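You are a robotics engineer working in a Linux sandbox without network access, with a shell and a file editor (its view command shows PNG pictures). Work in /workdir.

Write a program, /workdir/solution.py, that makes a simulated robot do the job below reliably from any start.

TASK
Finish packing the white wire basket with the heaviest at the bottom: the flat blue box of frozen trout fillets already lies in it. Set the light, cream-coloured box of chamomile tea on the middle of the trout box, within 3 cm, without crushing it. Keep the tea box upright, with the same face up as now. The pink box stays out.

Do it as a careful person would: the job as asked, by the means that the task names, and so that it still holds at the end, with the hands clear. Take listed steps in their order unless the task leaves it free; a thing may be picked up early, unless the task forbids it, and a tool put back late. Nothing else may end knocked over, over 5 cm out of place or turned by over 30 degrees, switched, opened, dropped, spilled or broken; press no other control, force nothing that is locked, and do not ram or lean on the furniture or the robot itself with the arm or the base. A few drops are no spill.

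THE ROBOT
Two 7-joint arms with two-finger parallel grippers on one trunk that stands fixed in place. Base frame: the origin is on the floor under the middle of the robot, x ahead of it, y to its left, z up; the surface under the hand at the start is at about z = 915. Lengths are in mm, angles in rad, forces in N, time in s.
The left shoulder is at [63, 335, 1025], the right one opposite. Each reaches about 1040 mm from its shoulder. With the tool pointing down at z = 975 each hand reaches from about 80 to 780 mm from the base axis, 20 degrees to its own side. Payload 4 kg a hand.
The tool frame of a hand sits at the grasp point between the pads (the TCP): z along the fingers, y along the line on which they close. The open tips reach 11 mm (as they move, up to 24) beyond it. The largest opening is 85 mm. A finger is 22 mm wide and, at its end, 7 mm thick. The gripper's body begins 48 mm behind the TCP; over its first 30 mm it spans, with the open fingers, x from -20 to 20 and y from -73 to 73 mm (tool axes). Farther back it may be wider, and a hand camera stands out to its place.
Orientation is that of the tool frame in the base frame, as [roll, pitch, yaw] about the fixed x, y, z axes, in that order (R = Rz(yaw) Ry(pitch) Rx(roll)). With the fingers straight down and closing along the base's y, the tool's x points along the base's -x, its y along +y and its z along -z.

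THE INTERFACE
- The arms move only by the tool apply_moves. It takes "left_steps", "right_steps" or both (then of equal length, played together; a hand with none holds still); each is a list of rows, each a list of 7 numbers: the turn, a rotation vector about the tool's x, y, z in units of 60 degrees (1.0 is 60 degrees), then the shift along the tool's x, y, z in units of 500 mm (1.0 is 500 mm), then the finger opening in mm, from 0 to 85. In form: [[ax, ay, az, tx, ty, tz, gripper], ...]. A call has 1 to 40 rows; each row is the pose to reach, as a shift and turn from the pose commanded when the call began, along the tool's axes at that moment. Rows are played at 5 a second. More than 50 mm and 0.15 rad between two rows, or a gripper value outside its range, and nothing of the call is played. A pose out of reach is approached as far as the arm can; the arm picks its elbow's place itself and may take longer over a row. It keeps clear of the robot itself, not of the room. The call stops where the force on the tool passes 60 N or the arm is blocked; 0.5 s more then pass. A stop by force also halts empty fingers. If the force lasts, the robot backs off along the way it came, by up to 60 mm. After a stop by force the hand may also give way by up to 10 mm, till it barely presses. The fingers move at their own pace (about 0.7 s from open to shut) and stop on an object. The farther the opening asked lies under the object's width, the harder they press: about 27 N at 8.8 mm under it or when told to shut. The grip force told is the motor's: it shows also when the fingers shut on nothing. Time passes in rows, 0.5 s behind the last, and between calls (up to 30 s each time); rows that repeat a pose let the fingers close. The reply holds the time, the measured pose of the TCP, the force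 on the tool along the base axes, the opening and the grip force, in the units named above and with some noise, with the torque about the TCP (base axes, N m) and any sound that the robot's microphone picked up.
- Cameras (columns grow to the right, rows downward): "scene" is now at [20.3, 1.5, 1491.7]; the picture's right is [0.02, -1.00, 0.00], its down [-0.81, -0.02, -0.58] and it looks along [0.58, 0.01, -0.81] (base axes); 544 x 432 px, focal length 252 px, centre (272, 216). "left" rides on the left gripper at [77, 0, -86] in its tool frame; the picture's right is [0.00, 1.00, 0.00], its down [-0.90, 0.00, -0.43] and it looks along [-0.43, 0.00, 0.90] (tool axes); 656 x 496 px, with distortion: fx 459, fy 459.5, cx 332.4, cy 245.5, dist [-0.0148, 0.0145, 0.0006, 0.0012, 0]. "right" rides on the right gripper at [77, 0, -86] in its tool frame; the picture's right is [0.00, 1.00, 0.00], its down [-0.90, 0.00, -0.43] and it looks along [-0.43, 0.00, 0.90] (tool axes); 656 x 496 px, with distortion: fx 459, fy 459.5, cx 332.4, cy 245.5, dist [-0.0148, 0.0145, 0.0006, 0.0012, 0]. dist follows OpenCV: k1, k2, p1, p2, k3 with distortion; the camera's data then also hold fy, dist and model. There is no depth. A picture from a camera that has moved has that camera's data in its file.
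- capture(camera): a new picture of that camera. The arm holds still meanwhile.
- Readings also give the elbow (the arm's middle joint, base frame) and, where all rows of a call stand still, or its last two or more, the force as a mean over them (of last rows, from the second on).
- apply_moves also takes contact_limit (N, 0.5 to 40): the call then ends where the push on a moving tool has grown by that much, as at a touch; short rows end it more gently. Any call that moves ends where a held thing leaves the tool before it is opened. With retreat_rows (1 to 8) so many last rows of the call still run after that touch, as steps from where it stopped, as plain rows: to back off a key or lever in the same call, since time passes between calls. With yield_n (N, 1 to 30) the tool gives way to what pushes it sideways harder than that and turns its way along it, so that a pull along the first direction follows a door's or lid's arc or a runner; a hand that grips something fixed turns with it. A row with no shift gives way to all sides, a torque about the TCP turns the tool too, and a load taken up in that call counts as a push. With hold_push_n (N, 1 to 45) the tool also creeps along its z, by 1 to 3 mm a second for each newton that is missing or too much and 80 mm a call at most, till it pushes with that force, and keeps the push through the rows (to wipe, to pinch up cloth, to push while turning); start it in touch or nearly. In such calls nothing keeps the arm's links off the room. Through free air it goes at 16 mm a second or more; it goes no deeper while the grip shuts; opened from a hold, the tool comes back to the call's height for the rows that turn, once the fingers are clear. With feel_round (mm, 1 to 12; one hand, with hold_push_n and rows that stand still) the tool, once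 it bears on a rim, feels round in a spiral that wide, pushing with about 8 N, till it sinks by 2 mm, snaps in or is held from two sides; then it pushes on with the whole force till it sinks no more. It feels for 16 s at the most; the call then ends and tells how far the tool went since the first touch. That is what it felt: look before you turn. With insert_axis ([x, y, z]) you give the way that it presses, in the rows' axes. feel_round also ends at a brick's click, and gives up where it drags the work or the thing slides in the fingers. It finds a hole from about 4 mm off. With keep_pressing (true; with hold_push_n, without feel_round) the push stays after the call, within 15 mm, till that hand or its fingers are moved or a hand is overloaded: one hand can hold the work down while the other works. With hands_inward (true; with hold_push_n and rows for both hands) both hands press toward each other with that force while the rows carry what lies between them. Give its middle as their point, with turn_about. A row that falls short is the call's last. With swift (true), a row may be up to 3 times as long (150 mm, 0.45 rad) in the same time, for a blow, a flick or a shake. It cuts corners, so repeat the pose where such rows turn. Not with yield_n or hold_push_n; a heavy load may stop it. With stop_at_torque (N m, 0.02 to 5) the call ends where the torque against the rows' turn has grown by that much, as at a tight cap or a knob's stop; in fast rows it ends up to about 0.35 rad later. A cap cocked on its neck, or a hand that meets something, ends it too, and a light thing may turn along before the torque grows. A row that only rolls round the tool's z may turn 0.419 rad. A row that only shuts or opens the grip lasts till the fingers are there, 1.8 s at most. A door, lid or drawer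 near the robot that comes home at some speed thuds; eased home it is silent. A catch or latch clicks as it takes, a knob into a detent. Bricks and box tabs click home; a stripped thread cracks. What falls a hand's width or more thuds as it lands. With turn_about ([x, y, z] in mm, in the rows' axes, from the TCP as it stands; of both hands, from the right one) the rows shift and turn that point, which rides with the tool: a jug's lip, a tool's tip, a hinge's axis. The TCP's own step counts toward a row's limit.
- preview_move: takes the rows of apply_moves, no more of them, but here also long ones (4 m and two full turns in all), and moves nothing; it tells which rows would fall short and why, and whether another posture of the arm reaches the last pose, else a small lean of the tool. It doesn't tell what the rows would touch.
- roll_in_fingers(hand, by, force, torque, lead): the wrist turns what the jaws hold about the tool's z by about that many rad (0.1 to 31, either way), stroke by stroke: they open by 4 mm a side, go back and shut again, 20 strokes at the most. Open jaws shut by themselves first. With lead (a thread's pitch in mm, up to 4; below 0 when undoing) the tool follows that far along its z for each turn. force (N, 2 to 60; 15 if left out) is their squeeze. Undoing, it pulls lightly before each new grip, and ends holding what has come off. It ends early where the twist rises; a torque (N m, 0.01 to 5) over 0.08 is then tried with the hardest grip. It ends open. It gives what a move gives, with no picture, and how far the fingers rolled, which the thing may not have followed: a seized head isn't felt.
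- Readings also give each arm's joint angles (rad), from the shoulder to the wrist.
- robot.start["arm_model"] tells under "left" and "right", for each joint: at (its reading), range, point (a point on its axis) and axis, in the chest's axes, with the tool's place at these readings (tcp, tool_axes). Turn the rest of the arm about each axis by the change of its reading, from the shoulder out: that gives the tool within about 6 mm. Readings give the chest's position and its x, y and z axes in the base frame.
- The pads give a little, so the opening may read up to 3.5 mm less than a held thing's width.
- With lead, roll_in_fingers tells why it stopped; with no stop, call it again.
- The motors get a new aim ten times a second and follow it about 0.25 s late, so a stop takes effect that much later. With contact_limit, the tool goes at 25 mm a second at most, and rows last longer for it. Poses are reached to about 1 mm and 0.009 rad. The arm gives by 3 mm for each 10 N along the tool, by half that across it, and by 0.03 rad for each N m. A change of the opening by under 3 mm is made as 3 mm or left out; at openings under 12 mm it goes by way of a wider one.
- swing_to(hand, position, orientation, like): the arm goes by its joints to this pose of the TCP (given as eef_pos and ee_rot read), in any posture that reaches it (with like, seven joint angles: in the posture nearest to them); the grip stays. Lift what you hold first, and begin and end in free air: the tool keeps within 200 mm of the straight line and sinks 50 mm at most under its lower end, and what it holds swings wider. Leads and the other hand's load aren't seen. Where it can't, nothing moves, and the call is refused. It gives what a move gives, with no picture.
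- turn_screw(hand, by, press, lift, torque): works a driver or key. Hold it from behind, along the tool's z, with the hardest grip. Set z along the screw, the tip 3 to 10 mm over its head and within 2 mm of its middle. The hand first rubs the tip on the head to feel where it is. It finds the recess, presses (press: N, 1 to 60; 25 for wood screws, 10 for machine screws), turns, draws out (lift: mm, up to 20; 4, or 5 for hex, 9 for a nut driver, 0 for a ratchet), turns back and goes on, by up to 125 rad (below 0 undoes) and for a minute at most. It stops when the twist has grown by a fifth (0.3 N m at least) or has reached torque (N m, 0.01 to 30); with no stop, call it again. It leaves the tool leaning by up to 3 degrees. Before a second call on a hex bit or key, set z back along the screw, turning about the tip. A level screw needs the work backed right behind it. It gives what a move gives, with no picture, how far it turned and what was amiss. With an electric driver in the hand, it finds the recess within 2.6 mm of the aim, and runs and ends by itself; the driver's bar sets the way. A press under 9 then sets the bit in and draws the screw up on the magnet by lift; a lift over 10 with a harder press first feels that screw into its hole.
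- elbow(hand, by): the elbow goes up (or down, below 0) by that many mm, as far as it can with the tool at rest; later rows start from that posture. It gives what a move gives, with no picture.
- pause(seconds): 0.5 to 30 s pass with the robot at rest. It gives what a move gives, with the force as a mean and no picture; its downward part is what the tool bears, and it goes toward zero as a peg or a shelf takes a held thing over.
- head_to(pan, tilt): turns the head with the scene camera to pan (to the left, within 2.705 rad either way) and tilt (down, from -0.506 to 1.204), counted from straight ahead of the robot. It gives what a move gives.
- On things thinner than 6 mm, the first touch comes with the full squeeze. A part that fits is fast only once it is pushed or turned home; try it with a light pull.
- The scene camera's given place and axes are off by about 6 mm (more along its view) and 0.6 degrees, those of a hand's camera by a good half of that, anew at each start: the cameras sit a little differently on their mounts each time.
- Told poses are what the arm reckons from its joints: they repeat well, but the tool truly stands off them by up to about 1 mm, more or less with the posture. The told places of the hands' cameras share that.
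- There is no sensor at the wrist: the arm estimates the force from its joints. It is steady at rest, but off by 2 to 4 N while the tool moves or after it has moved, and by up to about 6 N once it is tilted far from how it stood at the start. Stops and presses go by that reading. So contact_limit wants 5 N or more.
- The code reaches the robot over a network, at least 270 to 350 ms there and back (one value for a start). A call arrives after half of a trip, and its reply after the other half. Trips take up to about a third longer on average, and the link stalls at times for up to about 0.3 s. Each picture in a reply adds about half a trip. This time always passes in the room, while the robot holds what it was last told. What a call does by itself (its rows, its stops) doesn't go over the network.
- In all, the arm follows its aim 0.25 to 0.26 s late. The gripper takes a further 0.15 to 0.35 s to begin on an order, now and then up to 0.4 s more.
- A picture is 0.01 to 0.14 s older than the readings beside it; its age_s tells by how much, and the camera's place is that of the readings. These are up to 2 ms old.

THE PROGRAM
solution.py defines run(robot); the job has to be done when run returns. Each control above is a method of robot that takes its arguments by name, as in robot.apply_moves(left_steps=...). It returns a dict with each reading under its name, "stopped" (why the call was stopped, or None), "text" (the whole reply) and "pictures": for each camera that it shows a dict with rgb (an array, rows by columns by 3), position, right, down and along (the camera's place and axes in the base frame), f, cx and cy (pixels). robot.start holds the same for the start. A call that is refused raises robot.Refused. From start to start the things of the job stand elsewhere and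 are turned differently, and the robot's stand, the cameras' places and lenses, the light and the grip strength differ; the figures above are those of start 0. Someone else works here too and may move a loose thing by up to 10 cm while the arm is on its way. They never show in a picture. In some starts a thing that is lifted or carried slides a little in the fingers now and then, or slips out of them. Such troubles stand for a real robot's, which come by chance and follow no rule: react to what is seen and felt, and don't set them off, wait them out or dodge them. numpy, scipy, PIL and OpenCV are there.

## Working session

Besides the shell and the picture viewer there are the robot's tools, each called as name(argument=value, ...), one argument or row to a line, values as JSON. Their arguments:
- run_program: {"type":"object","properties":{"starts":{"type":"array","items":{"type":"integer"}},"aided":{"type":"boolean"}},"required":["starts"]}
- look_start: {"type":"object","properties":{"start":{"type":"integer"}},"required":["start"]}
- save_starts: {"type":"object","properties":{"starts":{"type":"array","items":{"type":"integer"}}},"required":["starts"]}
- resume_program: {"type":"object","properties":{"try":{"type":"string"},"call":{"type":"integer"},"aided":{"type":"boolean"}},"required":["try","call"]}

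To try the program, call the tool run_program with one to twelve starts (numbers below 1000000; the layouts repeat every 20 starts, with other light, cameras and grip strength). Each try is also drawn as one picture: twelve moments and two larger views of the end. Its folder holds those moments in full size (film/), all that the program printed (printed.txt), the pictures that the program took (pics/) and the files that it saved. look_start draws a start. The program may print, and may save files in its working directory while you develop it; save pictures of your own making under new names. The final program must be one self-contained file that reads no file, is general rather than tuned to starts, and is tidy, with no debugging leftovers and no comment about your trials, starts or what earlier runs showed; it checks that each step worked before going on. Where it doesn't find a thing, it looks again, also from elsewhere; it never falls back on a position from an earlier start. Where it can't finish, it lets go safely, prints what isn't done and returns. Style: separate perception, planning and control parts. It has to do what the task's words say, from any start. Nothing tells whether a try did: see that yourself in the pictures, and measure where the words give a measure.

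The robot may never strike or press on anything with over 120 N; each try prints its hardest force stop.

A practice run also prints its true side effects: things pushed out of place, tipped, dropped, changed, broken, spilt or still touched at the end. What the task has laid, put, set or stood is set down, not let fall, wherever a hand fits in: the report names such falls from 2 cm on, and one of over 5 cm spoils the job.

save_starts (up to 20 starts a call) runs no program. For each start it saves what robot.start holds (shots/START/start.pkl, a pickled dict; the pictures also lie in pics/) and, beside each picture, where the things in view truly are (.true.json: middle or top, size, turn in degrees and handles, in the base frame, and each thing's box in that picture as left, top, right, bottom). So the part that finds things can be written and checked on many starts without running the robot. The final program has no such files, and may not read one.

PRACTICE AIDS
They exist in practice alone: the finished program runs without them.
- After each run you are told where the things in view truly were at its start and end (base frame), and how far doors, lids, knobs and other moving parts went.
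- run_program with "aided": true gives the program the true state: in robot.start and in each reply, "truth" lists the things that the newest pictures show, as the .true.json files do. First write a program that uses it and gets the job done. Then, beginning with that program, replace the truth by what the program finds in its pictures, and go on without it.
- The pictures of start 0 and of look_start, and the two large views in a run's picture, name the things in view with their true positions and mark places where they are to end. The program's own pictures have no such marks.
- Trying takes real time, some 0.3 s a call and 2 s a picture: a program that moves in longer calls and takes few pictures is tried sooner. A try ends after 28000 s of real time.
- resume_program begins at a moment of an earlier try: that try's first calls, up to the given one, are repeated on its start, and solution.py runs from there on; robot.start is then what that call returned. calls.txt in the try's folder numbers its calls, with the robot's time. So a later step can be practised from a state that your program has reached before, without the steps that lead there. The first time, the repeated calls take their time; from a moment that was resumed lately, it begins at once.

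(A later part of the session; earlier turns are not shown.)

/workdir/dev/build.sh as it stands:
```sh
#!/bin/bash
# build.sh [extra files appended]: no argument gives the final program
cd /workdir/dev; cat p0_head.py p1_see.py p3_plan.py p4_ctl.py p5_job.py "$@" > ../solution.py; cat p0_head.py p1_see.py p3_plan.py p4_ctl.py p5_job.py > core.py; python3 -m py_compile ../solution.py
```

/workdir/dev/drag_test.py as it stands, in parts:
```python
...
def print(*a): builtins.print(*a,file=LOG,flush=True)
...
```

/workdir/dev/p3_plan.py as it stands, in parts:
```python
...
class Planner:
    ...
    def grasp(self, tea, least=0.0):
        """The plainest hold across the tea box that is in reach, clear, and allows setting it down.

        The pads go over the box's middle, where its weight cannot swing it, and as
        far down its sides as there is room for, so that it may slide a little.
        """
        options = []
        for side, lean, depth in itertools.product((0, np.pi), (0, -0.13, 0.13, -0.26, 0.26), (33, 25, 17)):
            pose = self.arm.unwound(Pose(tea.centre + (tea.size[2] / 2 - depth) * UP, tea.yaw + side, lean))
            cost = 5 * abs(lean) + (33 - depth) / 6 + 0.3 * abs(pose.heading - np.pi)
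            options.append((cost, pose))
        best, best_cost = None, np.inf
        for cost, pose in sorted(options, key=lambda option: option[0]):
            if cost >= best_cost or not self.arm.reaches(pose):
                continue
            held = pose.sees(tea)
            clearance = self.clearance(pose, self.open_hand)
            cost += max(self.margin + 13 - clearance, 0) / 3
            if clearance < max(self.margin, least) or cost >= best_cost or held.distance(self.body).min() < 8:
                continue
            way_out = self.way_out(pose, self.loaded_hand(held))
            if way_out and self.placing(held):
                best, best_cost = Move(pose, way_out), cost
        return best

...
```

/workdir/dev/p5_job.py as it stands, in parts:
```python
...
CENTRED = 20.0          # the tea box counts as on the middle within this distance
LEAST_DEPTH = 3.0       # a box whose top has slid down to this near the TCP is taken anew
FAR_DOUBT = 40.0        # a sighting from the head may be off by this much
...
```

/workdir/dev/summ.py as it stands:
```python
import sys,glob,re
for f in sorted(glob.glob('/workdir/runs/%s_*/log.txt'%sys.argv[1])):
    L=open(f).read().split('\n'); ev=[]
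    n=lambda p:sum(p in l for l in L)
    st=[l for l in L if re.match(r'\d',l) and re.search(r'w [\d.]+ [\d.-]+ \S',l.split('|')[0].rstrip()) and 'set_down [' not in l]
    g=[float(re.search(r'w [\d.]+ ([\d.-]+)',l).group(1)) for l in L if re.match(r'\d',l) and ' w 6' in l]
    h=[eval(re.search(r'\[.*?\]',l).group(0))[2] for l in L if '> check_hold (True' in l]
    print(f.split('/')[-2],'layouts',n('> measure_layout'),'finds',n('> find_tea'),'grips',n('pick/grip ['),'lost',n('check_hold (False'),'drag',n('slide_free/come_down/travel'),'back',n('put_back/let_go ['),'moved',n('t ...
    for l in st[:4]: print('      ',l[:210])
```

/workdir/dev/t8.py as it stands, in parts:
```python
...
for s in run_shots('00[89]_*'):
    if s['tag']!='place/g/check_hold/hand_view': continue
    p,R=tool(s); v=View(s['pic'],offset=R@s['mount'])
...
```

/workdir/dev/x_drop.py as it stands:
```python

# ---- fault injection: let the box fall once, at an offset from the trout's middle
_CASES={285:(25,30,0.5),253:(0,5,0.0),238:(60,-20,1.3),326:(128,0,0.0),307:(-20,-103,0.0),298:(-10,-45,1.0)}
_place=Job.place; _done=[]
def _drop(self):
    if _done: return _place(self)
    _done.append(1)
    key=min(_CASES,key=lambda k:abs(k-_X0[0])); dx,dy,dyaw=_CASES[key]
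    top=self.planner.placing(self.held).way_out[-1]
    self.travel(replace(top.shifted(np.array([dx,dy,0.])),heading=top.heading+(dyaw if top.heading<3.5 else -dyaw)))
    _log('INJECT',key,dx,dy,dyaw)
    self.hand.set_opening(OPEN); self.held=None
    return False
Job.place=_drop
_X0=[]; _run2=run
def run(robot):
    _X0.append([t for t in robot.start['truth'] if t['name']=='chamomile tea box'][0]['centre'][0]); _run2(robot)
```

run_program(
  starts=[120,121,123,124,125,127],
  aided=true,
)

```text
start 120: the program ran to its end; ended at 166 s after 81 calls; force stops 0; side effects: tea chamomile was dropped, not set down; chamomile tea box was let fall 15 cm into its place; picture: runs/023_start120/film.png
truly, at the start (base frame, mm): chamomile tea box middle [285.0, -95.0, 950.0], turned -85.0 degrees; box of frozen trout fillets middle [410.0, 150.0, 941.0], turned -180.0 degrees; freezer basket middle [408.0, 151.0, 1000.0], turned 90.0 degrees; fruit pectin box middle [350.0, -320.0, 980.0], turned 90.0 degrees; baking cabinet left drawer middle [404.0, -122.0, 775.0], slid to 0.0 (shut 0.0, open 424.0); jar cabinet right drawer middle [404.0, 292.0, 775.0], slid to 0.0 (shut 0.0, open 424.0); citrus press lever middle [787.0, 280.0, 1075.0], turned to -0.0 degrees (shut 0.0, open 112.0); walnut middle [720.0, -127.0, 936.0], turned 162.0 degrees; steel mixing bowl middle [650.0, 520.0, 977.0], turned -90.0 degrees; tortilla press lever middle [777.0, 70.0, 952.0], turned to -0.0 degrees (shut 0.0, open 112.0); tortilla press middle [760.0, 70.0, 944.0], turned -90.0 degrees; citrus press middle [780.0, 280.0, 1001.0], turned -90.0 degrees
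truly, at the end (base frame, mm): chamomile tea box middle [412.0, 152.0, 996.0], turned 1.0 degrees; box of frozen trout fillets middle [410.0, 150.0, 941.0], turned -180.0 degrees; freezer basket middle [408.0, 150.0, 1000.0], turned 90.0 degrees; fruit pectin box middle [350.0, -320.0, 980.0], turned 90.0 degrees; jar cabinet right drawer middle [404.0, 292.0, 775.0], slid to 0.0 (shut 0.0, open 424.0)
truly, parts that move: baking cabinet left drawer slides from 0 (shut) to 424 (open) mm: 0 at the start, 0 to 0 on the way, 0 at the end; jar cabinet right drawer slides from 0 (shut) to 424 (open) mm: 0 at the start, 0 to 0 on the way, 0 at the end; citrus press lever turns from 0 (shut) to 112 (open) degrees: -0 at the start, -0 to -0 on the way, -0 at the end; tortilla press lever turns from 0 (shut) to 112 (open) degrees: -0 at the start, -0 to -0 on the way, -0 at the end
Done: the tea box stands on the middle of the trout box.

start 121: the program ran to its end; ended at 175 s after 88 calls; force stops 0; side effects: none; picture: runs/023_start121/film.png
truly, at the start (base frame, mm): chamomile tea box middle [253.0, -102.0, 950.0], turned 41.0 degrees; box of frozen trout fillets middle [410.0, 150.0, 941.0], turned -180.0 degrees; freezer basket middle [408.0, 151.0, 1000.0], turned 90.0 degrees; fruit pectin box middle [350.0, -320.0, 980.0], turned 90.0 degrees; citrus press lever middle [787.0, 280.0, 1075.0], turned to -0.0 degrees (shut 0.0, open 112.0); jar cabinet right drawer middle [404.0, 292.0, 775.0], slid to 0.0 (shut 0.0, open 424.0); baking cabinet left drawer middle [404.0, -122.0, 775.0], slid to 0.0 (shut 0.0, open 424.0); steel mixing bowl middle [650.0, 520.0, 977.0], turned -90.0 degrees; tortilla press lever middle [777.0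, 70.0, 952.0], turned to -0.0 degrees (shut 0.0, open 112.0)
truly, at the end (base frame, mm): chamomile tea box middle [410.0, 151.0, 996.0], turned 0.0 degrees; box of frozen trout fillets middle [410.0, 150.0, 941.0], turned -180.0 degrees; freezer basket middle [408.0, 151.0, 1000.0], turned 90.0 degrees; fruit pectin box middle [350.0, -320.0, 980.0], turned 90.0 degrees; jar cabinet right drawer middle [404.0, 292.0, 775.0], slid to 0.0 (shut 0.0, open 424.0)
truly, parts that move: citrus press lever turns from 0 (shut) to 112 (open) degrees: -0 at the start, -0 to -0 on the way, -0 at the end; jar cabinet right drawer slides from 0 (shut) to 424 (open) mm: 0 at the start, 0 to 0 on the way, 0 at the end; baking cabinet left drawer slides from 0 (shut) to 424 (open) mm: 0 at the start, 0 to 0 on the way, 0 at the end; tortilla press lever turns from 0 (shut) to 112 (open) degrees: -0 at the start, -0 to -0 on the way, -0 at the end
Done: the tea box stands on the middle of the trout box.

start 123: the program ran to its end; ended at 115 s after 54 calls; force stops 0; side effects: none; picture: runs/023_start123/film.png
truly, at the start (base frame, mm): chamomile tea box middle [238.0, -146.0, 950.0], turned -148.0 degrees; box of frozen trout fillets middle [410.0, 100.0, 941.0], turned 180.0 degrees; freezer basket middle [409.0, 100.0, 1000.0], turned 90.0 degrees; fruit pectin box middle [350.0, -370.0, 980.0], turned 90.0 degrees; baking cabinet left drawer middle [404.0, -172.0, 775.0], slid to 0.0 (shut 0.0, open 424.0); jar cabinet right drawer middle [404.0, 242.0, 775.0], slid to 0.0 (shut 0.0, open 424.0); walnut middle [720.0, -177.0, 936.0], turned 162.0 degrees; walnut middle [735.0, -224.0, 936.0], turned -126.0 degrees; tortilla press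 lever middle [777.0, 20.0, 952.0], turned to -0.0 degrees (shut 0.0, open 112.0); tortilla press middle [760.0, 20.0, 944.0], turned -90.0 degrees; citrus press middle [780.0, 230.0, 1001.0], turned -90.0 degrees; nut dish middle [760.0, -190.0, 930.0], turned 90.0 degrees; walnut middle [760.0, -148.0, 936.0], turned 90.0 degrees; steel mixing bowl middle [650.0, 470.0, 977.0], turned -90.0 degrees; walnut middle [785.0, -224.0, 936.0], turned -54.0 degrees; lever nutcracker lever middle [797.0, -350.0, 979.0], turned to -0.0 degrees (shut 0.0, open 112.0)
truly, at the end (base frame, mm): chamomile tea box middle [410.0, 101.0, 996.0], turned 0.0 degrees; box of frozen trout fillets middle [410.0, 100.0, 941.0], turned 180.0 degrees; freezer basket middle [409.0, 100.0, 1000.0], turned 90.0 degrees; fruit pectin box middle [350.0, -370.0, 980.0], turned 90.0 degrees; jar cabinet right drawer middle [404.0, 242.0, 775.0], slid to 0.0 (shut 0.0, open 424.0)
truly, parts that move: baking cabinet left drawer slides from 0 (shut) to 424 (open) mm: 0 at the start, 0 to 0 on the way, 0 at the end; jar cabinet right drawer slides from 0 (shut) to 424 (open) mm: 0 at the start, 0 to 0 on the way, 0 at the end; tortilla press lever turns from 0 (shut) to 112 (open) degrees: -0 at the start, -0 to -0 on the way, -0 at the end; lever nutcracker lever turns from 0 (shut) to 112 (open) degrees: -0 at the start, -0 to -0 on the way, -0 at the end; citrus press lever turns from 0 (shut) to 112 (open) degrees: -0 at the start, -0 to -0 on the way, -0 at the end
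Done: the tea box stands on the middle of the trout box.

start 124: the program ran to its end; ended at 61 s after 30 calls; force stops 0; side effects: tea chamomile tipped; tea chamomile was dropped, not set down; chamomile tea box was let fall 16 cm into its place; picture: runs/023_start124/film.png
truly, at the start (base frame, mm): chamomile tea box middle [326.0, -133.0, 950.0], turned -71.0 degrees; box of frozen trout fillets middle [410.0, 100.0, 941.0], turned -180.0 degrees; freezer basket middle [409.0, 101.0, 1000.0], turned 90.0 degrees; fruit pectin box middle [350.0, -370.0, 980.0], turned 90.0 degrees; baking cabinet left drawer middle [404.0, -172.0, 775.0], slid to 0.0 (shut 0.0, open 424.0); jar cabinet right drawer middle [404.0, 242.0, 775.0], slid to 0.0 (shut 0.0, open 424.0); citrus press lever middle [787.0, 230.0, 1075.0], turned to -0.0 degrees (shut 0.0, open 112.0); walnut middle [720.0, -177.0, 936.0], turned 162.0 degrees; walnut middle [735.0, -224.0, 936.0], turned -126.0 degrees; tortilla press lever middle [777.0, 20.0, 952.0], turned to -0.0 degrees (shut 0.0, open 112.0); steel mixing bowl middle [650.0, 470.0, 977.0], turned -90.0 degrees; tortilla press middle [760.0, 20.0, 944.0], turned -90.0 degrees; nut dish middle [760.0, -190.0, 930.0], turned 90.0 degrees; walnut middle [760.0, -148.0, 936.0], turned 90.0 degrees; citrus press middle [780.0, 230.0, 1001.0], turned -90.0 degrees; walnut middle [785.0, -224.0, 936.0], turned -54.0 degrees
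truly, at the end (base frame, mm): chamomile tea box middle [536.0, 81.0, 994.0], turned 0.0 degrees; box of frozen trout fillets middle [410.0, 100.0, 941.0], turned 180.0 degrees; freezer basket middle [409.0, 101.0, 1000.0], turned 90.0 degrees; citrus press lever middle [787.0, 230.0, 1075.0], turned to -0.0 degrees (shut 0.0, open 112.0); fruit pectin box middle [350.0, -370.0, 980.0], turned 90.0 degrees; tortilla press lever middle [777.0, 20.0, 952.0], turned to -0.0 degrees (shut 0.0, open 112.0); tortilla press middle [760.0, 20.0, 944.0], turned -90.0 degrees; citrus press middle [780.0, 230.0, 1001.0], turned -90.0 degrees; juice glass middle [838.0, 230.0, 969.0], turned -90.0 degrees; walnut middle [760.0, -148.0, 936.0], turned 90.0 degrees; walnut middle [720.0, -177.0, 936.0], turned 162.0 degrees; steel mixing bowl middle [650.0, 470.0, 977.0], turned -90.0 degrees; nut dish middle [760.0, -190.0, 930.0], turned 90.0 degrees; walnut middle [800.0, -177.0, 936.0], turned 18.0 degrees; jar cabinet right drawer middle [404.0, 242.0, 775.0], slid to 0.0 (shut 0.0, open 424.0); walnut middle [735.0, -224.0, 936.0], turned -126.0 degrees
truly, parts that move: baking cabinet left drawer slides from 0 (shut) to 424 (open) mm: 0 at the start, 0 to 0 on the way, 0 at the end; jar cabinet right drawer slides from 0 (shut) to 424 (open) mm: 0 at the start, 0 to 0 on the way, 0 at the end; citrus press lever turns from 0 (shut) to 112 (open) degrees: -0 at the start, -0 to -0 on the way, -0 at the end; tortilla press lever turns from 0 (shut) to 112 (open) degrees: -0 at the start, -0 to -0 on the way, -0 at the end
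Not done: the tea box does not stand on the middle of the trout box, as the tea box has fallen over.

start 125: the program ran to its end; ended at 264 s after 133 calls; force stops 0; side effects: none; picture: runs/023_start125/film.png
truly, at the start (base frame, mm): chamomile tea box middle [307.0, -81.0, 950.0], turned 82.0 degrees; box of frozen trout fillets middle [460.0, 200.0, 941.0], turned -180.0 degrees; fruit pectin box middle [400.0, -270.0, 980.0], turned 90.0 degrees; freezer basket middle [458.0, 201.0, 1000.0], turned 90.0 degrees; baking cabinet left drawer middle [454.0, -72.0, 775.0], slid to 0.0 (shut 0.0, open 424.0)
truly, at the end (base frame, mm): chamomile tea box middle [459.0, 201.0, 996.0], turned 180.0 degrees; box of frozen trout fillets middle [460.0, 200.0, 941.0], turned -180.0 degrees; freezer basket middle [458.0, 201.0, 1000.0], turned 90.0 degrees; fruit pectin box middle [400.0, -270.0, 980.0], turned 90.0 degrees
truly, parts that move: baking cabinet left drawer slides from 0 (shut) to 424 (open) mm: 0 at the start, 0 to 0 on the way, 0 at the end; jar cabinet right drawer slides from 0 (shut) to 424 (open) mm: 0 at the start, 0 to 0 on the way, 0 at the end; citrus press lever turns from 0 (shut) to 112 (open) degrees: -0 at the start, -0 to -0 on the way, -0 at the end; tortilla press lever turns from 0 (shut) to 112 (open) degrees: -0 at the start, -0 to -0 on the way, -0 at the end; baking cabinet right drawer slides from 0 (shut) to 424 (open) mm: 0 at the start, 0 to 0 on the way, 0 at the end
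Done: the tea box stands on the middle of the trout box.

start 127: the program ran to its end; ended at 113 s after 55 calls; force stops 0; side effects: none; picture: runs/023_start127/film.png
truly, at the start (base frame, mm): chamomile tea box middle [298.0, -85.0, 950.0], turned 27.0 degrees; box of frozen trout fillets middle [410.0, 200.0, 941.0], turned 180.0 degrees; freezer basket middle [409.0, 200.0, 1000.0], turned 90.0 degrees; fruit pectin box middle [350.0, -270.0, 980.0], turned 90.0 degrees; baking cabinet left drawer middle [404.0, -72.0, 775.0], slid to 0.0 (shut 0.0, open 424.0); walnut middle [720.0, -77.0, 936.0], turned 162.0 degrees
truly, at the end (base frame, mm): chamomile tea box middle [413.0, 198.0, 996.0], turned -180.0 degrees; box of frozen trout fillets middle [410.0, 200.0, 941.0], turned 180.0 degrees; freezer basket middle [409.0, 200.0, 1000.0], turned 90.0 degrees; fruit pectin box middle [350.0, -270.0, 980.0], turned 90.0 degrees
truly, parts that move: baking cabinet left drawer slides from 0 (shut) to 424 (open) mm: 0 at the start, 0 to 0 on the way, 0 at the end; jar cabinet right drawer slides from 0 (shut) to 424 (open) mm: 0 at the start, 0 to 0 on the way, 0 at the end; citrus press lever turns from 0 (shut) to 112 (open) degrees: -0 at the start, -0 to -0 on the way, -0 at the end; tortilla press lever turns from 0 (shut) to 112 (open) degrees: -0 at the start, -0 to -0 on the way, -0 at the end; baking cabinet right drawer slides from 0 (shut) to 424 (open) mm: 0 at the start, 0 to 0 on the way, 0 at the end
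Done: the tea box stands on the middle of the trout box.
```

```bash
cd /workdir/dev; python3 summ.py 023 | cut -c1-190; for s in 120 121 125; do echo == $s; sed -n '/INJECT/,$p' ../runs/023_start$s/log.txt | grep -E "INJECT|check_hold \(|find_tea \(|slide_free \[|let_go \[|put_back|grip \[|left the|tea_in None" | grep -v "cap#" | sed 's/find_tea (.*trout/find_tea trout/' | cut -c1-165 | head -34; done
```

```text
023_start120 layouts 1 finds 5 grips 3 lost 1 drag 2 back 0 moved 0 grip (0.1, 8.9) sunk 21.4 miss 0 reach 0
       76.4 apply pick/slide_free [446.5, 190.6, 1055.2] Fz 2.1 w 45.2 0.1 e on the tool changed by as much as was asked | tea [436.0, 180.0, 996.0] 29.0 0
       110.8 apply pick/rise [415.9, 157.5, 1077.5] Fz 0.4 w 67.7 0.1 w 5 (left hand): the held thing left the tool | tea [418.0, 157.0, 996.0] 31.0 0
023_start121 layouts 1 finds 5 grips 4 lost 1 drag 0 back 1 moved 0 grip (0.0, 5.9) sunk 32.0 miss 0 reach 0
       47.5 apply _drop/travel [311.1, -4.3, 1164.1] Fz 0.4 w 66.3 0.0 w 7 (left hand): the held thing left the tool | tea [297.0, -31.0, 950.0] 30.0 0 heard: thud
       71.2 apply pick/rise [294.7, -31.0, 1059.5] Fz 0.8 w 67.6 0.0 w 6 (left hand): the held thing left the tool | tea [297.0, -30.0, 950.0] 31.0 0
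023_start123 layouts 1 finds 3 grips 2 lost 0 drag 0 back 0 moved 0 grip (4.7, 7.3) sunk 11.1 miss 0 reach 0
023_start124 layouts 1 finds 1 grips 1 lost 0 drag 0 back 0 moved 0 grip [] sunk 4.8 miss 0 reach 0
023_start125 layouts 1 finds 9 grips 7 lost 5 drag 0 back 0 moved 0 grip (0.0, 5.2) sunk 15.3 miss 1 reach 0
       67.1 apply _drop/travel [359.0, -79.3, 1165.2] Fz -2.4 w 66.9 0.1 w 5 (left hand): the held thing left the tool | tea [343.0, -111.0, 950.0] 69.0 0 heard: thud
       91.8 apply pick/rise [343.2, -110.7, 1065.3] Fz -2.3 w 66.9 0.1 w 6 (left hand): the held thing left the tool | tea [343.0, -111.0, 950.0] 69.0 0
       122.0 apply _drop/place/travel [396.9, 31.0, 1164.8] Fz -0.9 w 66.9 0.0 w 9 (left hand): the held thing left the tool | tea [389.0, 1.0, 950.0] 43.0 0
       152.3 apply pick/rise [389.8, 1.5, 1065.2] Fz -3.7 w 66.9 0.1 w 6 (left hand): the held thing left the tool | tea [389.0, 1.0, 950.0] 43.0 0
023_start127 layouts 1 finds 3 grips 2 lost 0 drag 0 back 0 moved 0 grip (0.0, 4.9) sunk 10.3 miss 0 reach 0
       46.3 apply _drop/travel [358.1, 54.4, 1164.8] Fz -0.6 w 66.4 0.0 w 9 (left hand): the held thing left the tool | tea [346.0, 27.0, 950.0] 42.0 0 heard: thud
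== 120
INJECT 285 25 30 0.5
      > find_tea trout', '[411.1, 153.6, 941.3] yaw 0.4 tilt 0.0 h 40')
60.8 apply pick/slide_free [455.6, 187.2, 1164.6] Fz 0.8 w 45.2 0.0  | tea [436.0, 180.0, 996.0] 29.0 0
76.4 apply pick/slide_free [446.5, 190.6, 1055.2] Fz 2.1 w 45.2 0.1 e on the tool changed by as much as was asked | tea [436.0, 180.0, 996.0] 29.0 0
79.2 apply pick/slide_free [422.9, 165.7, 1055.0] Fz 4.4 w 45.6 1.0  | tea [416.0, 158.0, 996.0] 29.0 0
80.8 apply pick/slide_free [422.3, 165.5, 1078.6] Fz 0.9 w 45.2 0.0  | tea [416.0, 158.0, 996.0] 29.0 0
85.4 apply pick/slide_free/let_go [422.0, 165.9, 1164.4] Fz -0.3 w 85.3 0.1  | tea [416.0, 158.0, 996.0] 29.0 0
      > find_tea trout', '[410.2, 150.9, 941.3] yaw 0.4 tilt 0.0 h 40')
107.2 apply pick/grip [416.6, 157.5, 998.9] Fz 3.8 w 73.4 29.4  | tea [417.0, 158.0, 996.0] 29.0 0
      > check_hold (True, [-1.7, 0.8, 5.3], '[416.1, 156.3, 993.4] yaw 29.3 tilt 0.5 h 70')
110.8 apply pick/rise [415.9, 157.5, 1077.5] Fz 0.4 w 67.7 0.1 w 5 (left hand): the held thing left the tool | tea [418.0, 157.0, 996.0] 31.0 0
      > check_hold (False, None, None)
112.4 apply pick/let_go [415.9, 157.5, 1077.9] Fz 0.6 w 85.3 0.0  | tea [418.0, 157.0, 996.0] 31.0 0
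      > find_tea trout', '[410.5, 151.2, 941.3] yaw 0.4 tilt 0.0 h 40')
130.2 apply pick/grip [417.3, 156.5, 998.5] Fz 2.7 w 72.1 20.8  | tea [418.0, 157.0, 996.0] 32.0 0
      > check_hold (True, [-1.0, 0.8, 4.5], '[416.8, 155.3, 994.0] yaw 31.7 tilt 0.8 h 70')
      > check_hold (True, [0.8, 0.1, 20.4], '[418.0, 156.9, 1144.9] yaw 31.8 tilt 1.4 h 70')
      > check_hold (True, [-0.4, 0.7, 20.7], '[409.1, 150.4, 1144.1] yaw 0.9 tilt 1.7 h 70')
      > check_hold (True, [-0.2, 1.0, 20.9], '[410.9, 151.2, 1017.8] yaw 1.0 tilt 0.2 h 70')
      > check_hold (True, [-0.5, 0.8, 21.4], '[410.4, 151.2, 994.0] yaw 0.8 tilt 0.6 h 70')
154.0 apply _drop/place/let_go [411.0, 152.0, 1015.4] Fz 2.2 w 85.3 0.1  | tea [412.0, 152.0, 996.0] 1.0 0
      > find_tea trout', '[410.2, 149.7, 941.3] yaw 0.5 tilt 0.0 h 40')
== 121
INJECT 253 0 5 0.0
      > find_tea trout', '[408.2, 150.5, 941.3] yaw -179.9 tilt 0.0 h 40')
67.3 apply pick/grip [294.7, -31.9, 952.0] Fz 4.1 w 73.6 22.9  | tea [297.0, -31.0, 950.0] 30.0 0
      > check_hold (True, [-1.1, -0.3, 4.6], '[294.1, -31.9, 947.3] yaw 30.2 tilt 0.5 h 70')
71.2 apply pick/rise [294.7, -31.0, 1059.5] Fz 0.8 w 67.6 0.0 w 6 (left hand): the held thing left the tool | tea [297.0, -30.0, 950.0] 31.0 0
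      > check_hold (False, None, None)
72.8 apply pick/let_go [294.7, -31.0, 1059.7] Fz 0.7 w 85.3 0.0  | tea [297.0, -30.0, 950.0] 31.0 0
      > find_tea trout', '[408.2, 150.5, 941.3] yaw -179.9 tilt 0.0 h 40')
93.5 apply pick/grip [295.2, -30.7, 959.5] Fz 0.8 w 69.2 5.0  | tea [297.0, -30.0, 950.0] 31.0 0
      > check_hold (True, [-2.9, -0.2, 10.9], '[295.0, -30.5, 948.2] yaw 30.8 tilt 0.1 h 70')
      > check_hold (True, [-8.5, -0.2, 32.0], '[294.7, -30.4, 1131.9] yaw 30.9 tilt 0.8 h 70')
100.2 apply pick/put_back/set_down/come_down/travel [294.3, -31.2, 1164.8] Fz -2.0 w 69.2 4.8  | tea [296.0, -30.0, 1135.0] 31.0 1
107.6 apply pick/put_back/set_down/come_down/descend [294.7, -30.8, 1005.1] Fz 0.5 w 69.2 4.8  | tea [297.0, -30.0, 975.0] 31.0 1
      > check_hold (True, [-8.4, -0.4, 31.7], '[294.7, -30.1, 972.3] yaw 31.0 tilt 0.4 h 70')
110.2 apply pick/put_back/set_down [294.6, -31.0, 989.9] Fz 0.2 w 69.2 4.7  | tea [297.0, -30.0, 960.0] 31.0 1
113.3 apply pick/put_back/set_down [295.0, -30.9, 979.8] Fz 2.6 w 69.2 4.1 e on the tool changed by as much as was asked | tea [297.0, -30.0, 950.0] 31.0 0
      > check_hold (True, [-8.8, -0.2, 31.1], '[295.0, -30.8, 947.5] yaw 30.9 tilt 0.1 h 70')
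115.4 apply pick/put_back/let_go [295.0, -31.0, 979.8] Fz 2.2 w 85.3 0.0  | tea [297.0, -30.0, 950.0] 31.0 0
118.8 apply pick/put_back/let_go/rise [295.4, -31.1, 1165.4] Fz -2.6 w 85.3 0.1  | tea [297.0, -30.0, 950.0] 31.0 0
      > find_tea trout', '[408.2, 150.5, 941.3] yaw -179.9 tilt 0.0 h 40')
137.6 apply pick/grip [294.6, -30.9, 959.8] Fz 1.0 w 69.2 5.3  | tea [297.0, -30.0, 950.0] 31.0 0
      > check_hold (True, [-2.3, -0.2, 11.4], '[295.1, -30.4, 948.2] yaw 31.1 tilt 0.1 h 70')
      > check_hold (True, [-6.2, 0.1, 25.5], '[295.7, -30.8, 1139.1] yaw 31.2 tilt 0.9 h 70')
      > check_hold (True, [-6.6, 0.2, 24.9], '[407.3, 149.8, 1139.0] yaw 0.8 tilt 0.2 h 70')
      > check_hold (True, [-6.3, 0.2, 25.3], '[408.3, 150.3, 1017.6] yaw 0.2 tilt 0.2 h 70')
      > check_hold (True, [-6.4, 0.3, 25.1], '[407.9, 150.2, 993.8] yaw 0.2 tilt 0.3 h 70')
161.9 apply _drop/place/let_go [408.3, 150.6, 1019.7] Fz -0.1 w 84.8 0.0  | tea [410.0, 151.0, 996.0] 0.0 0
      > find_tea trout', '[408.3, 150.3, 941.3] yaw -179.9 tilt 0.0 h 40')
== 125
INJECT 307 -20 -103 0.0
      > find_tea trout', '[460.1, 200.8, 941.0] yaw -0.0 tilt 0.0 h 40')
87.9 apply pick/grip [344.2, -110.5, 951.5] Fz 2.7 w 72.8 11.4  | tea [343.0, -111.0, 950.0] 69.0 0
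      > check_hold (True, [-0.7, 0.5, 3.8], '[344.4, -111.4, 947.7] yaw 68.9 tilt 0.3 h 70')
91.8 apply pick/rise [343.2, -110.7, 1065.3] Fz -2.3 w 66.9 0.1 w 6 (left hand): the held thing left the tool | tea [343.0, -111.0, 950.0] 69.0 0
      > check_hold (False, None, None)
93.5 apply pick/let_go [343.8, -110.7, 1064.7] Fz -1.7 w 85.1 0.0  | tea [343.0, -111.0, 950.0] 69.0 0
      > find_tea trout', '[460.1, 200.8, 941.0] yaw -0.0 tilt 0.0 h 40')
113.5 apply pick/grip [344.4, -111.4, 951.3] Fz 1.2 w 72.8 14.3  | tea [344.0, -112.0, 950.0] 69.0 0
      > check_hold (True, [0.1, 0.7, 3.8], '[345.1, -111.5, 947.5] yaw 68.9 tilt 0.3 h 70')
      > check_hold (True, [0.1, 0.8, 3.8], '[345.1, -110.6, 1161.0] yaw 68.9 tilt 0.2 h 70')
122.0 apply _drop/place/travel [396.9, 31.0, 1164.8] Fz -0.9 w 66.9 0.0 w 9 (left hand): the held thing left the tool | tea [389.0, 1.0, 950.0] 43.0 0
      > check_hold (False, None, None)
124.1 apply _drop/place/let_go [396.9, 31.2, 1164.9] Fz -0.7 w 85.1 0.1  | tea [389.0, 1.0, 950.0] 43.0 0
      > find_tea trout', '[460.1, 200.8, 941.0] yaw -0.0 tilt 0.0 h 40')
148.3 apply pick/grip [390.2, 1.3, 951.6] Fz 2.4 w 72.8 11.3  | tea [390.0, 0.0, 950.0] 43.0 0
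      > check_hold (True, [0.7, -0.4, 4.0], '[390.0, 0.6, 947.6] yaw 42.9 tilt 0.0 h 70')
152.3 apply pick/rise [389.8, 1.5, 1065.2] Fz -3.7 w 66.9 0.1 w 6 (left hand): the held thing left the tool | tea [389.0, 1.0, 950.0] 43.0 0
      > check_hold (False, None, None)
153.9 apply pick/let_go [390.0, 1.5, 1065.2] Fz -2.1 w 85.1 0.1  | tea [389.0, 1.0, 950.0] 43.0 0
      > find_tea trout', '[460.1, 200.8, 941.0] yaw -0.0 tilt 0.0 h 40')
175.1 apply pick/grip [388.5, 0.8, 951.5] Fz 1.3 w 72.8 11.4  | tea [389.0, 1.0, 950.0] 43.0 0
      > check_hold (True, [-0.6, -0.2, 3.7], '[389.0, 1.1, 947.8] yaw 42.4 tilt 0.1 h 70')
179.7 apply pick/rise [388.5, 1.3, 1126.8] Fz -3.0 w 66.9 0.0  10 (left hand): the held thing left the tool | tea [389.0, 0.0, 950.0] 43.0 0 heard: thud
      > check_hold (False, None, None)
181.3 apply pick/let_go [388.7, 1.2, 1127.1] Fz -2.2 w 85.1 0.1  | tea [389.0, 0.0, 950.0] 43.0 0
      > find_tea trout', '[460.1, 200.8, 941.0] yaw -0.0 tilt 0.0 h 40')
200.1 apply pick/grip [390.0, 0.6, 951.5] Fz 1.4 w 72.8 12.5  | tea [390.0, 0.0, 950.0] 42.0 0
      > check_hold (True, [0.8, -0.4, 3.7], '[389.7, -0.3, 947.8] yaw 42.0 tilt 0.1 h 70')
204.0 apply pick/rise [389.9, 1.0, 1059.2] Fz -1.9 w 66.9 0.1 w 6 (left hand): the held thing left the tool | tea [389.0, 0.0, 950.0] 41.0 0
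      > check_hold (False, None, None)
205.6 apply pick/let_go [390.0, 0.7, 1059.1] Fz -0.7 w 84.7 0.0  | tea [389.0, 0.0, 950.0] 41.0 0
      > find_tea trout', '[460.1, 200.8, 941.0] yaw -0.0 tilt 0.0 h 40')
225.4 apply pick/grip [389.5, 0.1, 951.6] Fz 0.5 w 72.8 10.9  | tea [389.0, 0.0, 950.0] 41.0 0
```

```bash
cd /workdir/dev; python3 - <<'E'
def sub(f,a,b):
    s=open(f).read(); assert s.count(a)==1,(f,a,s.count(a)); open(f,'w').write(s.replace(a,b))
sub('p3_plan.py','''        The pads go over the box's middle, where its weight cannot swing it, and as
        far down its sides as there is room for, so that it may slide a little.
''','''        The pads go over the box's middle, where its weight cannot swing it, and no
        deeper than they are long, so that only they bear on it.
''')
sub('p3_plan.py','(33, 25, 17)):','(24, 17)):')
sub('p3_plan.py','(33 - depth) / 6','(24 - depth) / 3')
import glob,re
for f in sorted(glob.glob('/workdir/runs/0[12][0-2]_*/log.txt')):
    if f.split('/')[-2][:3] not in('010','020','021','022'): continue
    seq=[];tag=''
    for l in open(f):
        if 'cap#' in l: tag=l.split()[2]
        if '> check_hold (' in l:
            t='G' if 'grip' in tag else 'r' if tag.startswith('pick/g/') else 't' if tag.startswith('place/g/') else 'd'
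            m=re.search(r'True, \[(.*?)\]',l)
            seq.append((t,eval(m.group(1)) if m else None))
    z=[v[2] for t,v in seq if v and t!='G']
    if max(z,default=0)>17.5 or any(v is None for t,v in seq): print(f.split('/')[-2],' '.join(('| ' if t=='G' else '')+t+(':%d,%d'%(round(v[0]),round(v[2])) if v else ':LOST') for t,v in seq))
E
```

```text
010_start43 | G:-1,11 r:-1,12 t:0,17 d:0,20 d:0,20
010_start45 | G:-1,12 r:-1,17 t:-1,21 d:-1,21 d:-1,21
010_start47 | G:0,12 | G:LOST | G:-1,12 r:0,21 r:LOST | G:12,12 r:12,12 r:LOST | G:-1,11 r:-1,11 t:-1,11 d:-1,11 d:-1,11
010_start48 | G:0,12 r:-1,26 r:LOST | G:-1,12 r:-1,15 r:LOST | G:0,11 r:0,11 t:0,11 d:0,11 d:0,11
010_start49 | G:0,12 | G:LOST | G:0,12 | G:LOST | G:0,12 r:0,27 t:0,27 d:0,27 d:0,27
010_start50 | G:0,12 r:-1,12 t:0,18 d:0,22 d:0,22
010_start51 | G:-24,12 r:-6,29 t:-7,29 t:-7,29 d:-6,28 d:-6,28 d:-5,28 d:-4,28 d:-4,27 t:-7,26 d:-8,30 d:-6,30 d:-4,30 d:-4,30 d:-4,30 t:-2,30 d:-3,34 d:-1,33 d:0,33 d:0,33 d:0,33 d:-8,31
020_start44 | G:-1,12 r:-1,13 t:-2,15 d:-2,15 d:-1,21
020_start51 | G:0,13 | G:LOST | G:-1,12 r:-1,13 t:-1,12 d:-1,12 d:-1,13
020_start71 | G:2,12 r:1,12 t:1,12 t:2,12 d:2,12 d:2,19
021_start44 | G:0,12 | G:LOST | G:0,12 r:0,12 t:-1,19 d:-1,19 d:-1,19
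021_start57 | G:0,12 r:0,26 t:-1,38 d:-1,44 d:-1,44
021_start60 | G:0,12 r:0,19 r:LOST | G:-1,12 r:-1,12 t:-1,12 d:-1,11 d:-1,12
021_start63 | G:0,12 r:-1,12 t:0,18 d:0,18 d:0,18
022_start100 | G:0,12 r:-1,20 t:0,19 d:0,23 d:0,23
022_start102 | G:-1,11 r:-1,35 d:-1,35 d:-1,35 | G:-1,12 r:-1,12 t:-1,12 d:-2,12 d:-1,12
```

```bash
cd /workdir/dev; sed -i 's/^LEAST_DEPTH = 3.0       #/LEAST_DEPTH = 11.0      #/' p5_job.py; grep -n LEAST_DEPTH p5_job.py; ./build.sh hooks.py x_drop.py
```

```text
12:LEAST_DEPTH = 11.0      # a box whose top has slid down to this near the TCP is taken anew
225:        return abs(along) < 10 and height < self.held.size[2] / 2 - LEAST_DEPTH and self.in_room(self.held).tilt < 0.2
```

run_program(
  starts=[121,125,127],
  aided=true,
)

```text
start 121: the program ran to its end; ended at 142 s after 72 calls; force stops 0; side effects: tea chamomile was dropped, not set down; chamomile tea box was let fall 14 cm into its place; picture: runs/024_start121/film.png
truly, at the start (base frame, mm): chamomile tea box middle [253.0, -102.0, 950.0], turned 41.0 degrees; box of frozen trout fillets middle [410.0, 150.0, 941.0], turned -180.0 degrees; freezer basket middle [408.0, 151.0, 1000.0], turned 90.0 degrees; fruit pectin box middle [350.0, -320.0, 980.0], turned 90.0 degrees; citrus press lever middle [787.0, 280.0, 1075.0], turned to -0.0 degrees (shut 0.0, open 112.0); jar cabinet right drawer middle [404.0, 292.0, 775.0], slid to 0.0 (shut 0.0, open 424.0); baking cabinet left drawer middle [404.0, -122.0, 775.0], slid to 0.0 (shut 0.0, open 424.0); steel mixing bowl middle [650.0, 520.0, 977.0], turned -90.0 degrees; tortilla press lever middle [777.0, 70.0, 952.0], turned to -0.0 degrees (shut 0.0, open 112.0)
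truly, at the end (base frame, mm): chamomile tea box middle [411.0, 151.0, 996.0], turned 0.0 degrees; box of frozen trout fillets middle [410.0, 150.0, 941.0], turned -180.0 degrees; freezer basket middle [409.0, 151.0, 1000.0], turned 90.0 degrees; fruit pectin box middle [350.0, -320.0, 980.0], turned 90.0 degrees; jar cabinet right drawer middle [404.0, 292.0, 775.0], slid to 0.0 (shut 0.0, open 424.0)
truly, parts that move: citrus press lever turns from 0 (shut) to 112 (open) degrees: -0 at the start, -0 to -0 on the way, -0 at the end; jar cabinet right drawer slides from 0 (shut) to 424 (open) mm: 0 at the start, 0 to 0 on the way, 0 at the end; baking cabinet left drawer slides from 0 (shut) to 424 (open) mm: 0 at the start, 0 to 0 on the way, 0 at the end; tortilla press lever turns from 0 (shut) to 112 (open) degrees: -0 at the start, -0 to -0 on the way, -0 at the end
Done: the tea box stands on the middle of the trout box.

start 125: the program ran to its end; ended at 172 s after 79 calls; force stops 0; side effects: none; picture: runs/024_start125/film.png
truly, at the start (base frame, mm): chamomile tea box middle [307.0, -81.0, 950.0], turned 82.0 degrees; box of frozen trout fillets middle [460.0, 200.0, 941.0], turned -180.0 degrees; fruit pectin box middle [400.0, -270.0, 980.0], turned 90.0 degrees; freezer basket middle [458.0, 201.0, 1000.0], turned 90.0 degrees; baking cabinet left drawer middle [454.0, -72.0, 775.0], slid to 0.0 (shut 0.0, open 424.0)
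truly, at the end (base frame, mm): chamomile tea box middle [459.0, 201.0, 996.0], turned 0.0 degrees; box of frozen trout fillets middle [460.0, 200.0, 941.0], turned -180.0 degrees; freezer basket middle [458.0, 201.0, 1000.0], turned 90.0 degrees; fruit pectin box middle [400.0, -270.0, 980.0], turned 90.0 degrees
truly, parts that move: baking cabinet left drawer slides from 0 (shut) to 424 (open) mm: 0 at the start, 0 to 0 on the way, 0 at the end; jar cabinet right drawer slides from 0 (shut) to 424 (open) mm: 0 at the start, 0 to 0 on the way, 0 at the end; citrus press lever turns from 0 (shut) to 112 (open) degrees: -0 at the start, -0 to -0 on the way, -0 at the end; tortilla press lever turns from 0 (shut) to 112 (open) degrees: -0 at the start, -0 to -0 on the way, -0 at the end
Done: the tea box stands on the middle of the trout box.

start 127: the program ran to its end; ended at 55 s after 29 calls; force stops 0; side effects: tea chamomile tipped; tea chamomile was dropped, not set down; chamomile tea box was let fall 13 cm into its place; picture: runs/024_start127/film.png
truly, at the start (base frame, mm): chamomile tea box middle [298.0, -85.0, 950.0], turned 27.0 degrees; box of frozen trout fillets middle [410.0, 200.0, 941.0], turned 180.0 degrees; freezer basket middle [409.0, 200.0, 1000.0], turned 90.0 degrees; fruit pectin box middle [350.0, -270.0, 980.0], turned 90.0 degrees; baking cabinet left drawer middle [404.0, -72.0, 775.0], slid to 0.0 (shut 0.0, open 424.0); walnut middle [720.0, -77.0, 936.0], turned 162.0 degrees
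truly, at the end (base frame, mm): chamomile tea box middle [437.0, 200.0, 1011.0], turned -91.0 degrees; box of frozen trout fillets middle [410.0, 200.0, 941.0], turned 180.0 degrees; freezer basket middle [409.0, 200.0, 1000.0], turned 90.0 degrees; citrus press lever middle [787.0, 330.0, 1075.0], turned to -0.0 degrees (shut 0.0, open 112.0); fruit pectin box middle [350.0, -270.0, 980.0], turned 90.0 degrees; tortilla press lever middle [777.0, 120.0, 952.0], turned to -0.0 degrees (shut 0.0, open 112.0); tortilla press middle [760.0, 120.0, 944.0], turned -90.0 degrees; jar cabinet right drawer middle [404.0, 342.0, 775.0], slid to 0.0 (shut 0.0, open 424.0); citrus press middle [780.0, 330.0, 1001.0], turned -90.0 degrees; steel mixing bowl middle [650.0, 570.0, 977.0], turned -90.0 degrees; juice glass middle [838.0, 330.0, 969.0], turned -90.0 degrees
truly, parts that move: baking cabinet left drawer slides from 0 (shut) to 424 (open) mm: 0 at the start, 0 to 0 on the way, 0 at the end; jar cabinet right drawer slides from 0 (shut) to 424 (open) mm: 0 at the start, 0 to 0 on the way, 0 at the end; citrus press lever turns from 0 (shut) to 112 (open) degrees: -0 at the start, -0 to -0 on the way, -0 at the end; tortilla press lever turns from 0 (shut) to 112 (open) degrees: -0 at the start, -0 to -0 on the way, -0 at the end
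Not done: the tea box does not stand on the middle of the trout box, as the tea box has fallen over.
```

```bash
cd /workdir/dev; python3 summ.py 024 | cut -c1-190; sed -n '/INJECT/,$p' ../runs/024_start125/log.txt | head -3 | cut -c1-150; python3 - <<'E'
from PIL import Image
im=Image.open('/workdir/runs/022_start102/film.png'); print(im.size); im.thumbnail((1400,1400)); im.save('/tmp/a.png')
E
```

```text
024_start121 layouts 1 finds 5 grips 2 lost 0 drag 1 back 0 moved 0 grip (4.1, 5.4) sunk 12.0 miss 0 reach 0
       81.1 apply pick/slide_free [387.3, 94.5, 1054.4] Fz 2.4 w 45.2 0.7 e on the tool changed by as much as was asked | tea [396.0, 110.0, 996.0] 3.0 0
024_start125 layouts 1 finds 5 grips 3 lost 1 drag 1 back 0 moved 0 grip (0.0, 5.2) sunk 12.0 miss 0 reach 0
       47.6 apply pick/rise [307.9, -80.0, 1101.7] Fz -2.1 w 66.9 0.0 w 8 (left hand): the held thing left the tool | tea [308.0, -81.0, 950.0] 82.0 0
       102.3 apply pick/slide_free [388.7, 42.8, 1008.6] Fz 1.2 w 45.1 0.0 e on the tool changed by as much as was asked | tea [389.0, 27.0, 950.0] 33.0 0
024_start127 layouts 1 finds 1 grips 1 lost 0 drag 0 back 0 moved 0 grip (4.0, 4.3) sunk 12.1 miss 0 reach 0
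INJECT 307 -20 -103 0.0
79.5 apply _drop [409.9, 58.0, 1165.1] Fz -1.1 w 85.1 0.1  | tea [389.0, 27.0, 950.0] 33.0 0
   cap#13 scene trout_seen_elsewhere/scene_views | tea [389.0, 27.0, 950.0] 33.0 0
(1280, 1000)
```

View /tmp/a.png

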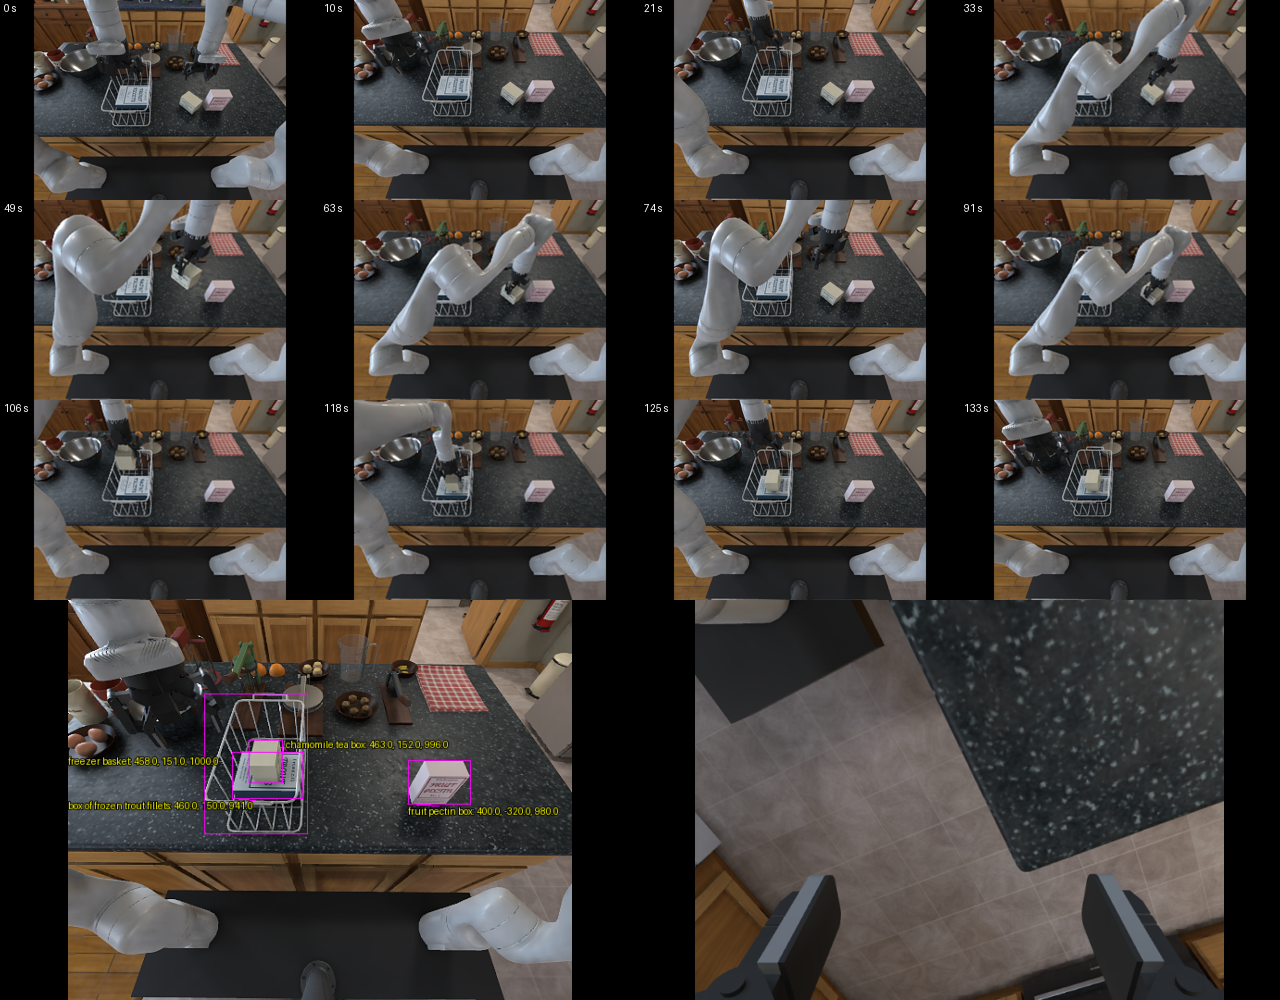

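```bash
cd /workdir/runs; for s in 121 125 127; do grep -B3 -A1 INJECT 024_start$s/log.txt | cut -c1-190; echo; done; grep -E "find_tea \(|slide_free/come|grip \[|let_go \[|line_up" 024_start121/log.txt | cut -c1-140 | head -20
```

```text
   cap#7 left pick/g/check_hold/hand_view | tea [252.0, -101.0, 1155.0] 41.0 0
      > check_hold (True, [-0.7, -0.4, 11.8], '[250.1, -102.0, 1153.1] yaw -138.7 tilt 0.6 h 70')
49.2 apply _drop/travel [408.6, 155.5, 1164.7] Fz -1.3 w 69.2 4.1  | tea [410.0, 156.0, 1154.0] 0.0 1
INJECT 253 0 5 0.0
51.3 apply _drop [408.6, 155.5, 1164.6] Fz -0.6 w 85.3 0.0  | tea [410.0, 156.0, 996.0] 2.0 0 heard: thud

   cap#12 left pick/g/check_hold/hand_view | tea [308.0, -81.0, 1155.0] 82.0 0
      > check_hold (True, [0.5, 0.7, 11.5], '[309.4, -80.3, 1153.7] yaw 81.4 tilt 0.2 h 70')
77.8 apply _drop/travel [410.2, 58.2, 1165.1] Fz 0.2 w 66.4 0.0  11 (left hand): the held thing left the tool | tea [389.0, 27.0, 950.0] 33.0 0 heard: thud
INJECT 307 -20 -103 0.0
79.5 apply _drop [409.9, 58.0, 1165.1] Fz -1.1 w 85.1 0.1  | tea [389.0, 27.0, 950.0] 33.0 0

   cap#7 left pick/g/check_hold/hand_view | tea [298.0, -83.0, 1155.0] 27.0 0
      > check_hold (True, [-0.3, -1.8, 12.1], '[294.9, -83.9, 1153.1] yaw 27.7 tilt 1.1 h 70')
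47.4 apply _drop/travel [401.0, 153.5, 1165.0] Fz 1.2 w 69.6 4.3  | tea [401.0, 156.0, 1154.0] 58.0 1
INJECT 298 -10 -45 1.0
49.4 apply _drop [401.0, 153.4, 1165.1] Fz 1.7 w 85.2 0.1  | tea [437.0, 200.0, 1011.0] -91.0 90

      > find_tea ('pink', '[349.9, -315.9, 978.9] yaw 92.2 tilt 0.0 h 140', 'trout', '[408.2, 150.7, 941.3] yaw 0.1 tilt 0.0 h 40')
   cap#5 left pick/line_up/hand_view | tea [253.0, -102.0, 950.0] 41.0 0
39.4 apply pick/grip [250.9, -102.0, 960.2] Fz 1.5 w 69.7 4.9  | tea [253.0, -101.0, 950.0] 41.0 0
      > find_tea ('pink', '[354.8, -314.8, 978.9] yaw 92.1 tilt 0.0 h 140', 'trout', '[408.1, 150.2, 941.3] yaw 0.1 tilt 0.0 h 40')
   cap#11 left pick/line_up/hand_view | tea [396.0, 110.0, 996.0] 3.0 0
      > find_tea ('pink', '[354.5, -314.5, 978.9] yaw 92.1 tilt 0.0 h 140', 'trout', '[407.8, 150.3, 941.3] yaw 0.1 tilt 0.0 h 40')
72.7 apply pick/slide_free/come_down/travel [386.9, 94.5, 1165.2] Fz -0.9 w 45.2 0.1  | tea [396.0, 110.0, 996.0] 3.0 0
77.7 apply pick/slide_free/come_down/descend [387.2, 94.6, 1064.8] Fz -0.1 w 45.2 0.0  | tea [396.0, 110.0, 996.0] 3.0 0
90.4 apply pick/slide_free/let_go [401.7, 135.0, 1164.9] Fz -1.2 w 85.3 0.0  | tea [406.0, 140.0, 996.0] 11.0 0
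      > find_tea ('pink', '[354.5, -315.1, 978.9] yaw 92.1 tilt 0.0 h 140', 'trout', '[408.2, 150.7, 941.3] yaw 0.1 tilt 0.0 h 40')
   cap#18 left pick/line_up/hand_view | tea [406.0, 140.0, 996.0] 11.0 0
108.3 apply pick/grip [404.2, 140.1, 1006.2] Fz 0.3 w 69.2 5.4  | tea [406.0, 140.0, 996.0] 10.0 0
130.0 apply _drop/place/let_go [409.5, 151.2, 1006.0] Fz 0.5 w 84.8 0.1  | tea [411.0, 151.0, 996.0] 0.0 0
      > find_tea ('pink', '[354.3, -315.2, 978.9] yaw 92.1 tilt 0.0 h 140', 'trout', '[407.8, 150.5, 941.3] yaw 0.1 tilt 0.0 h 40')
```

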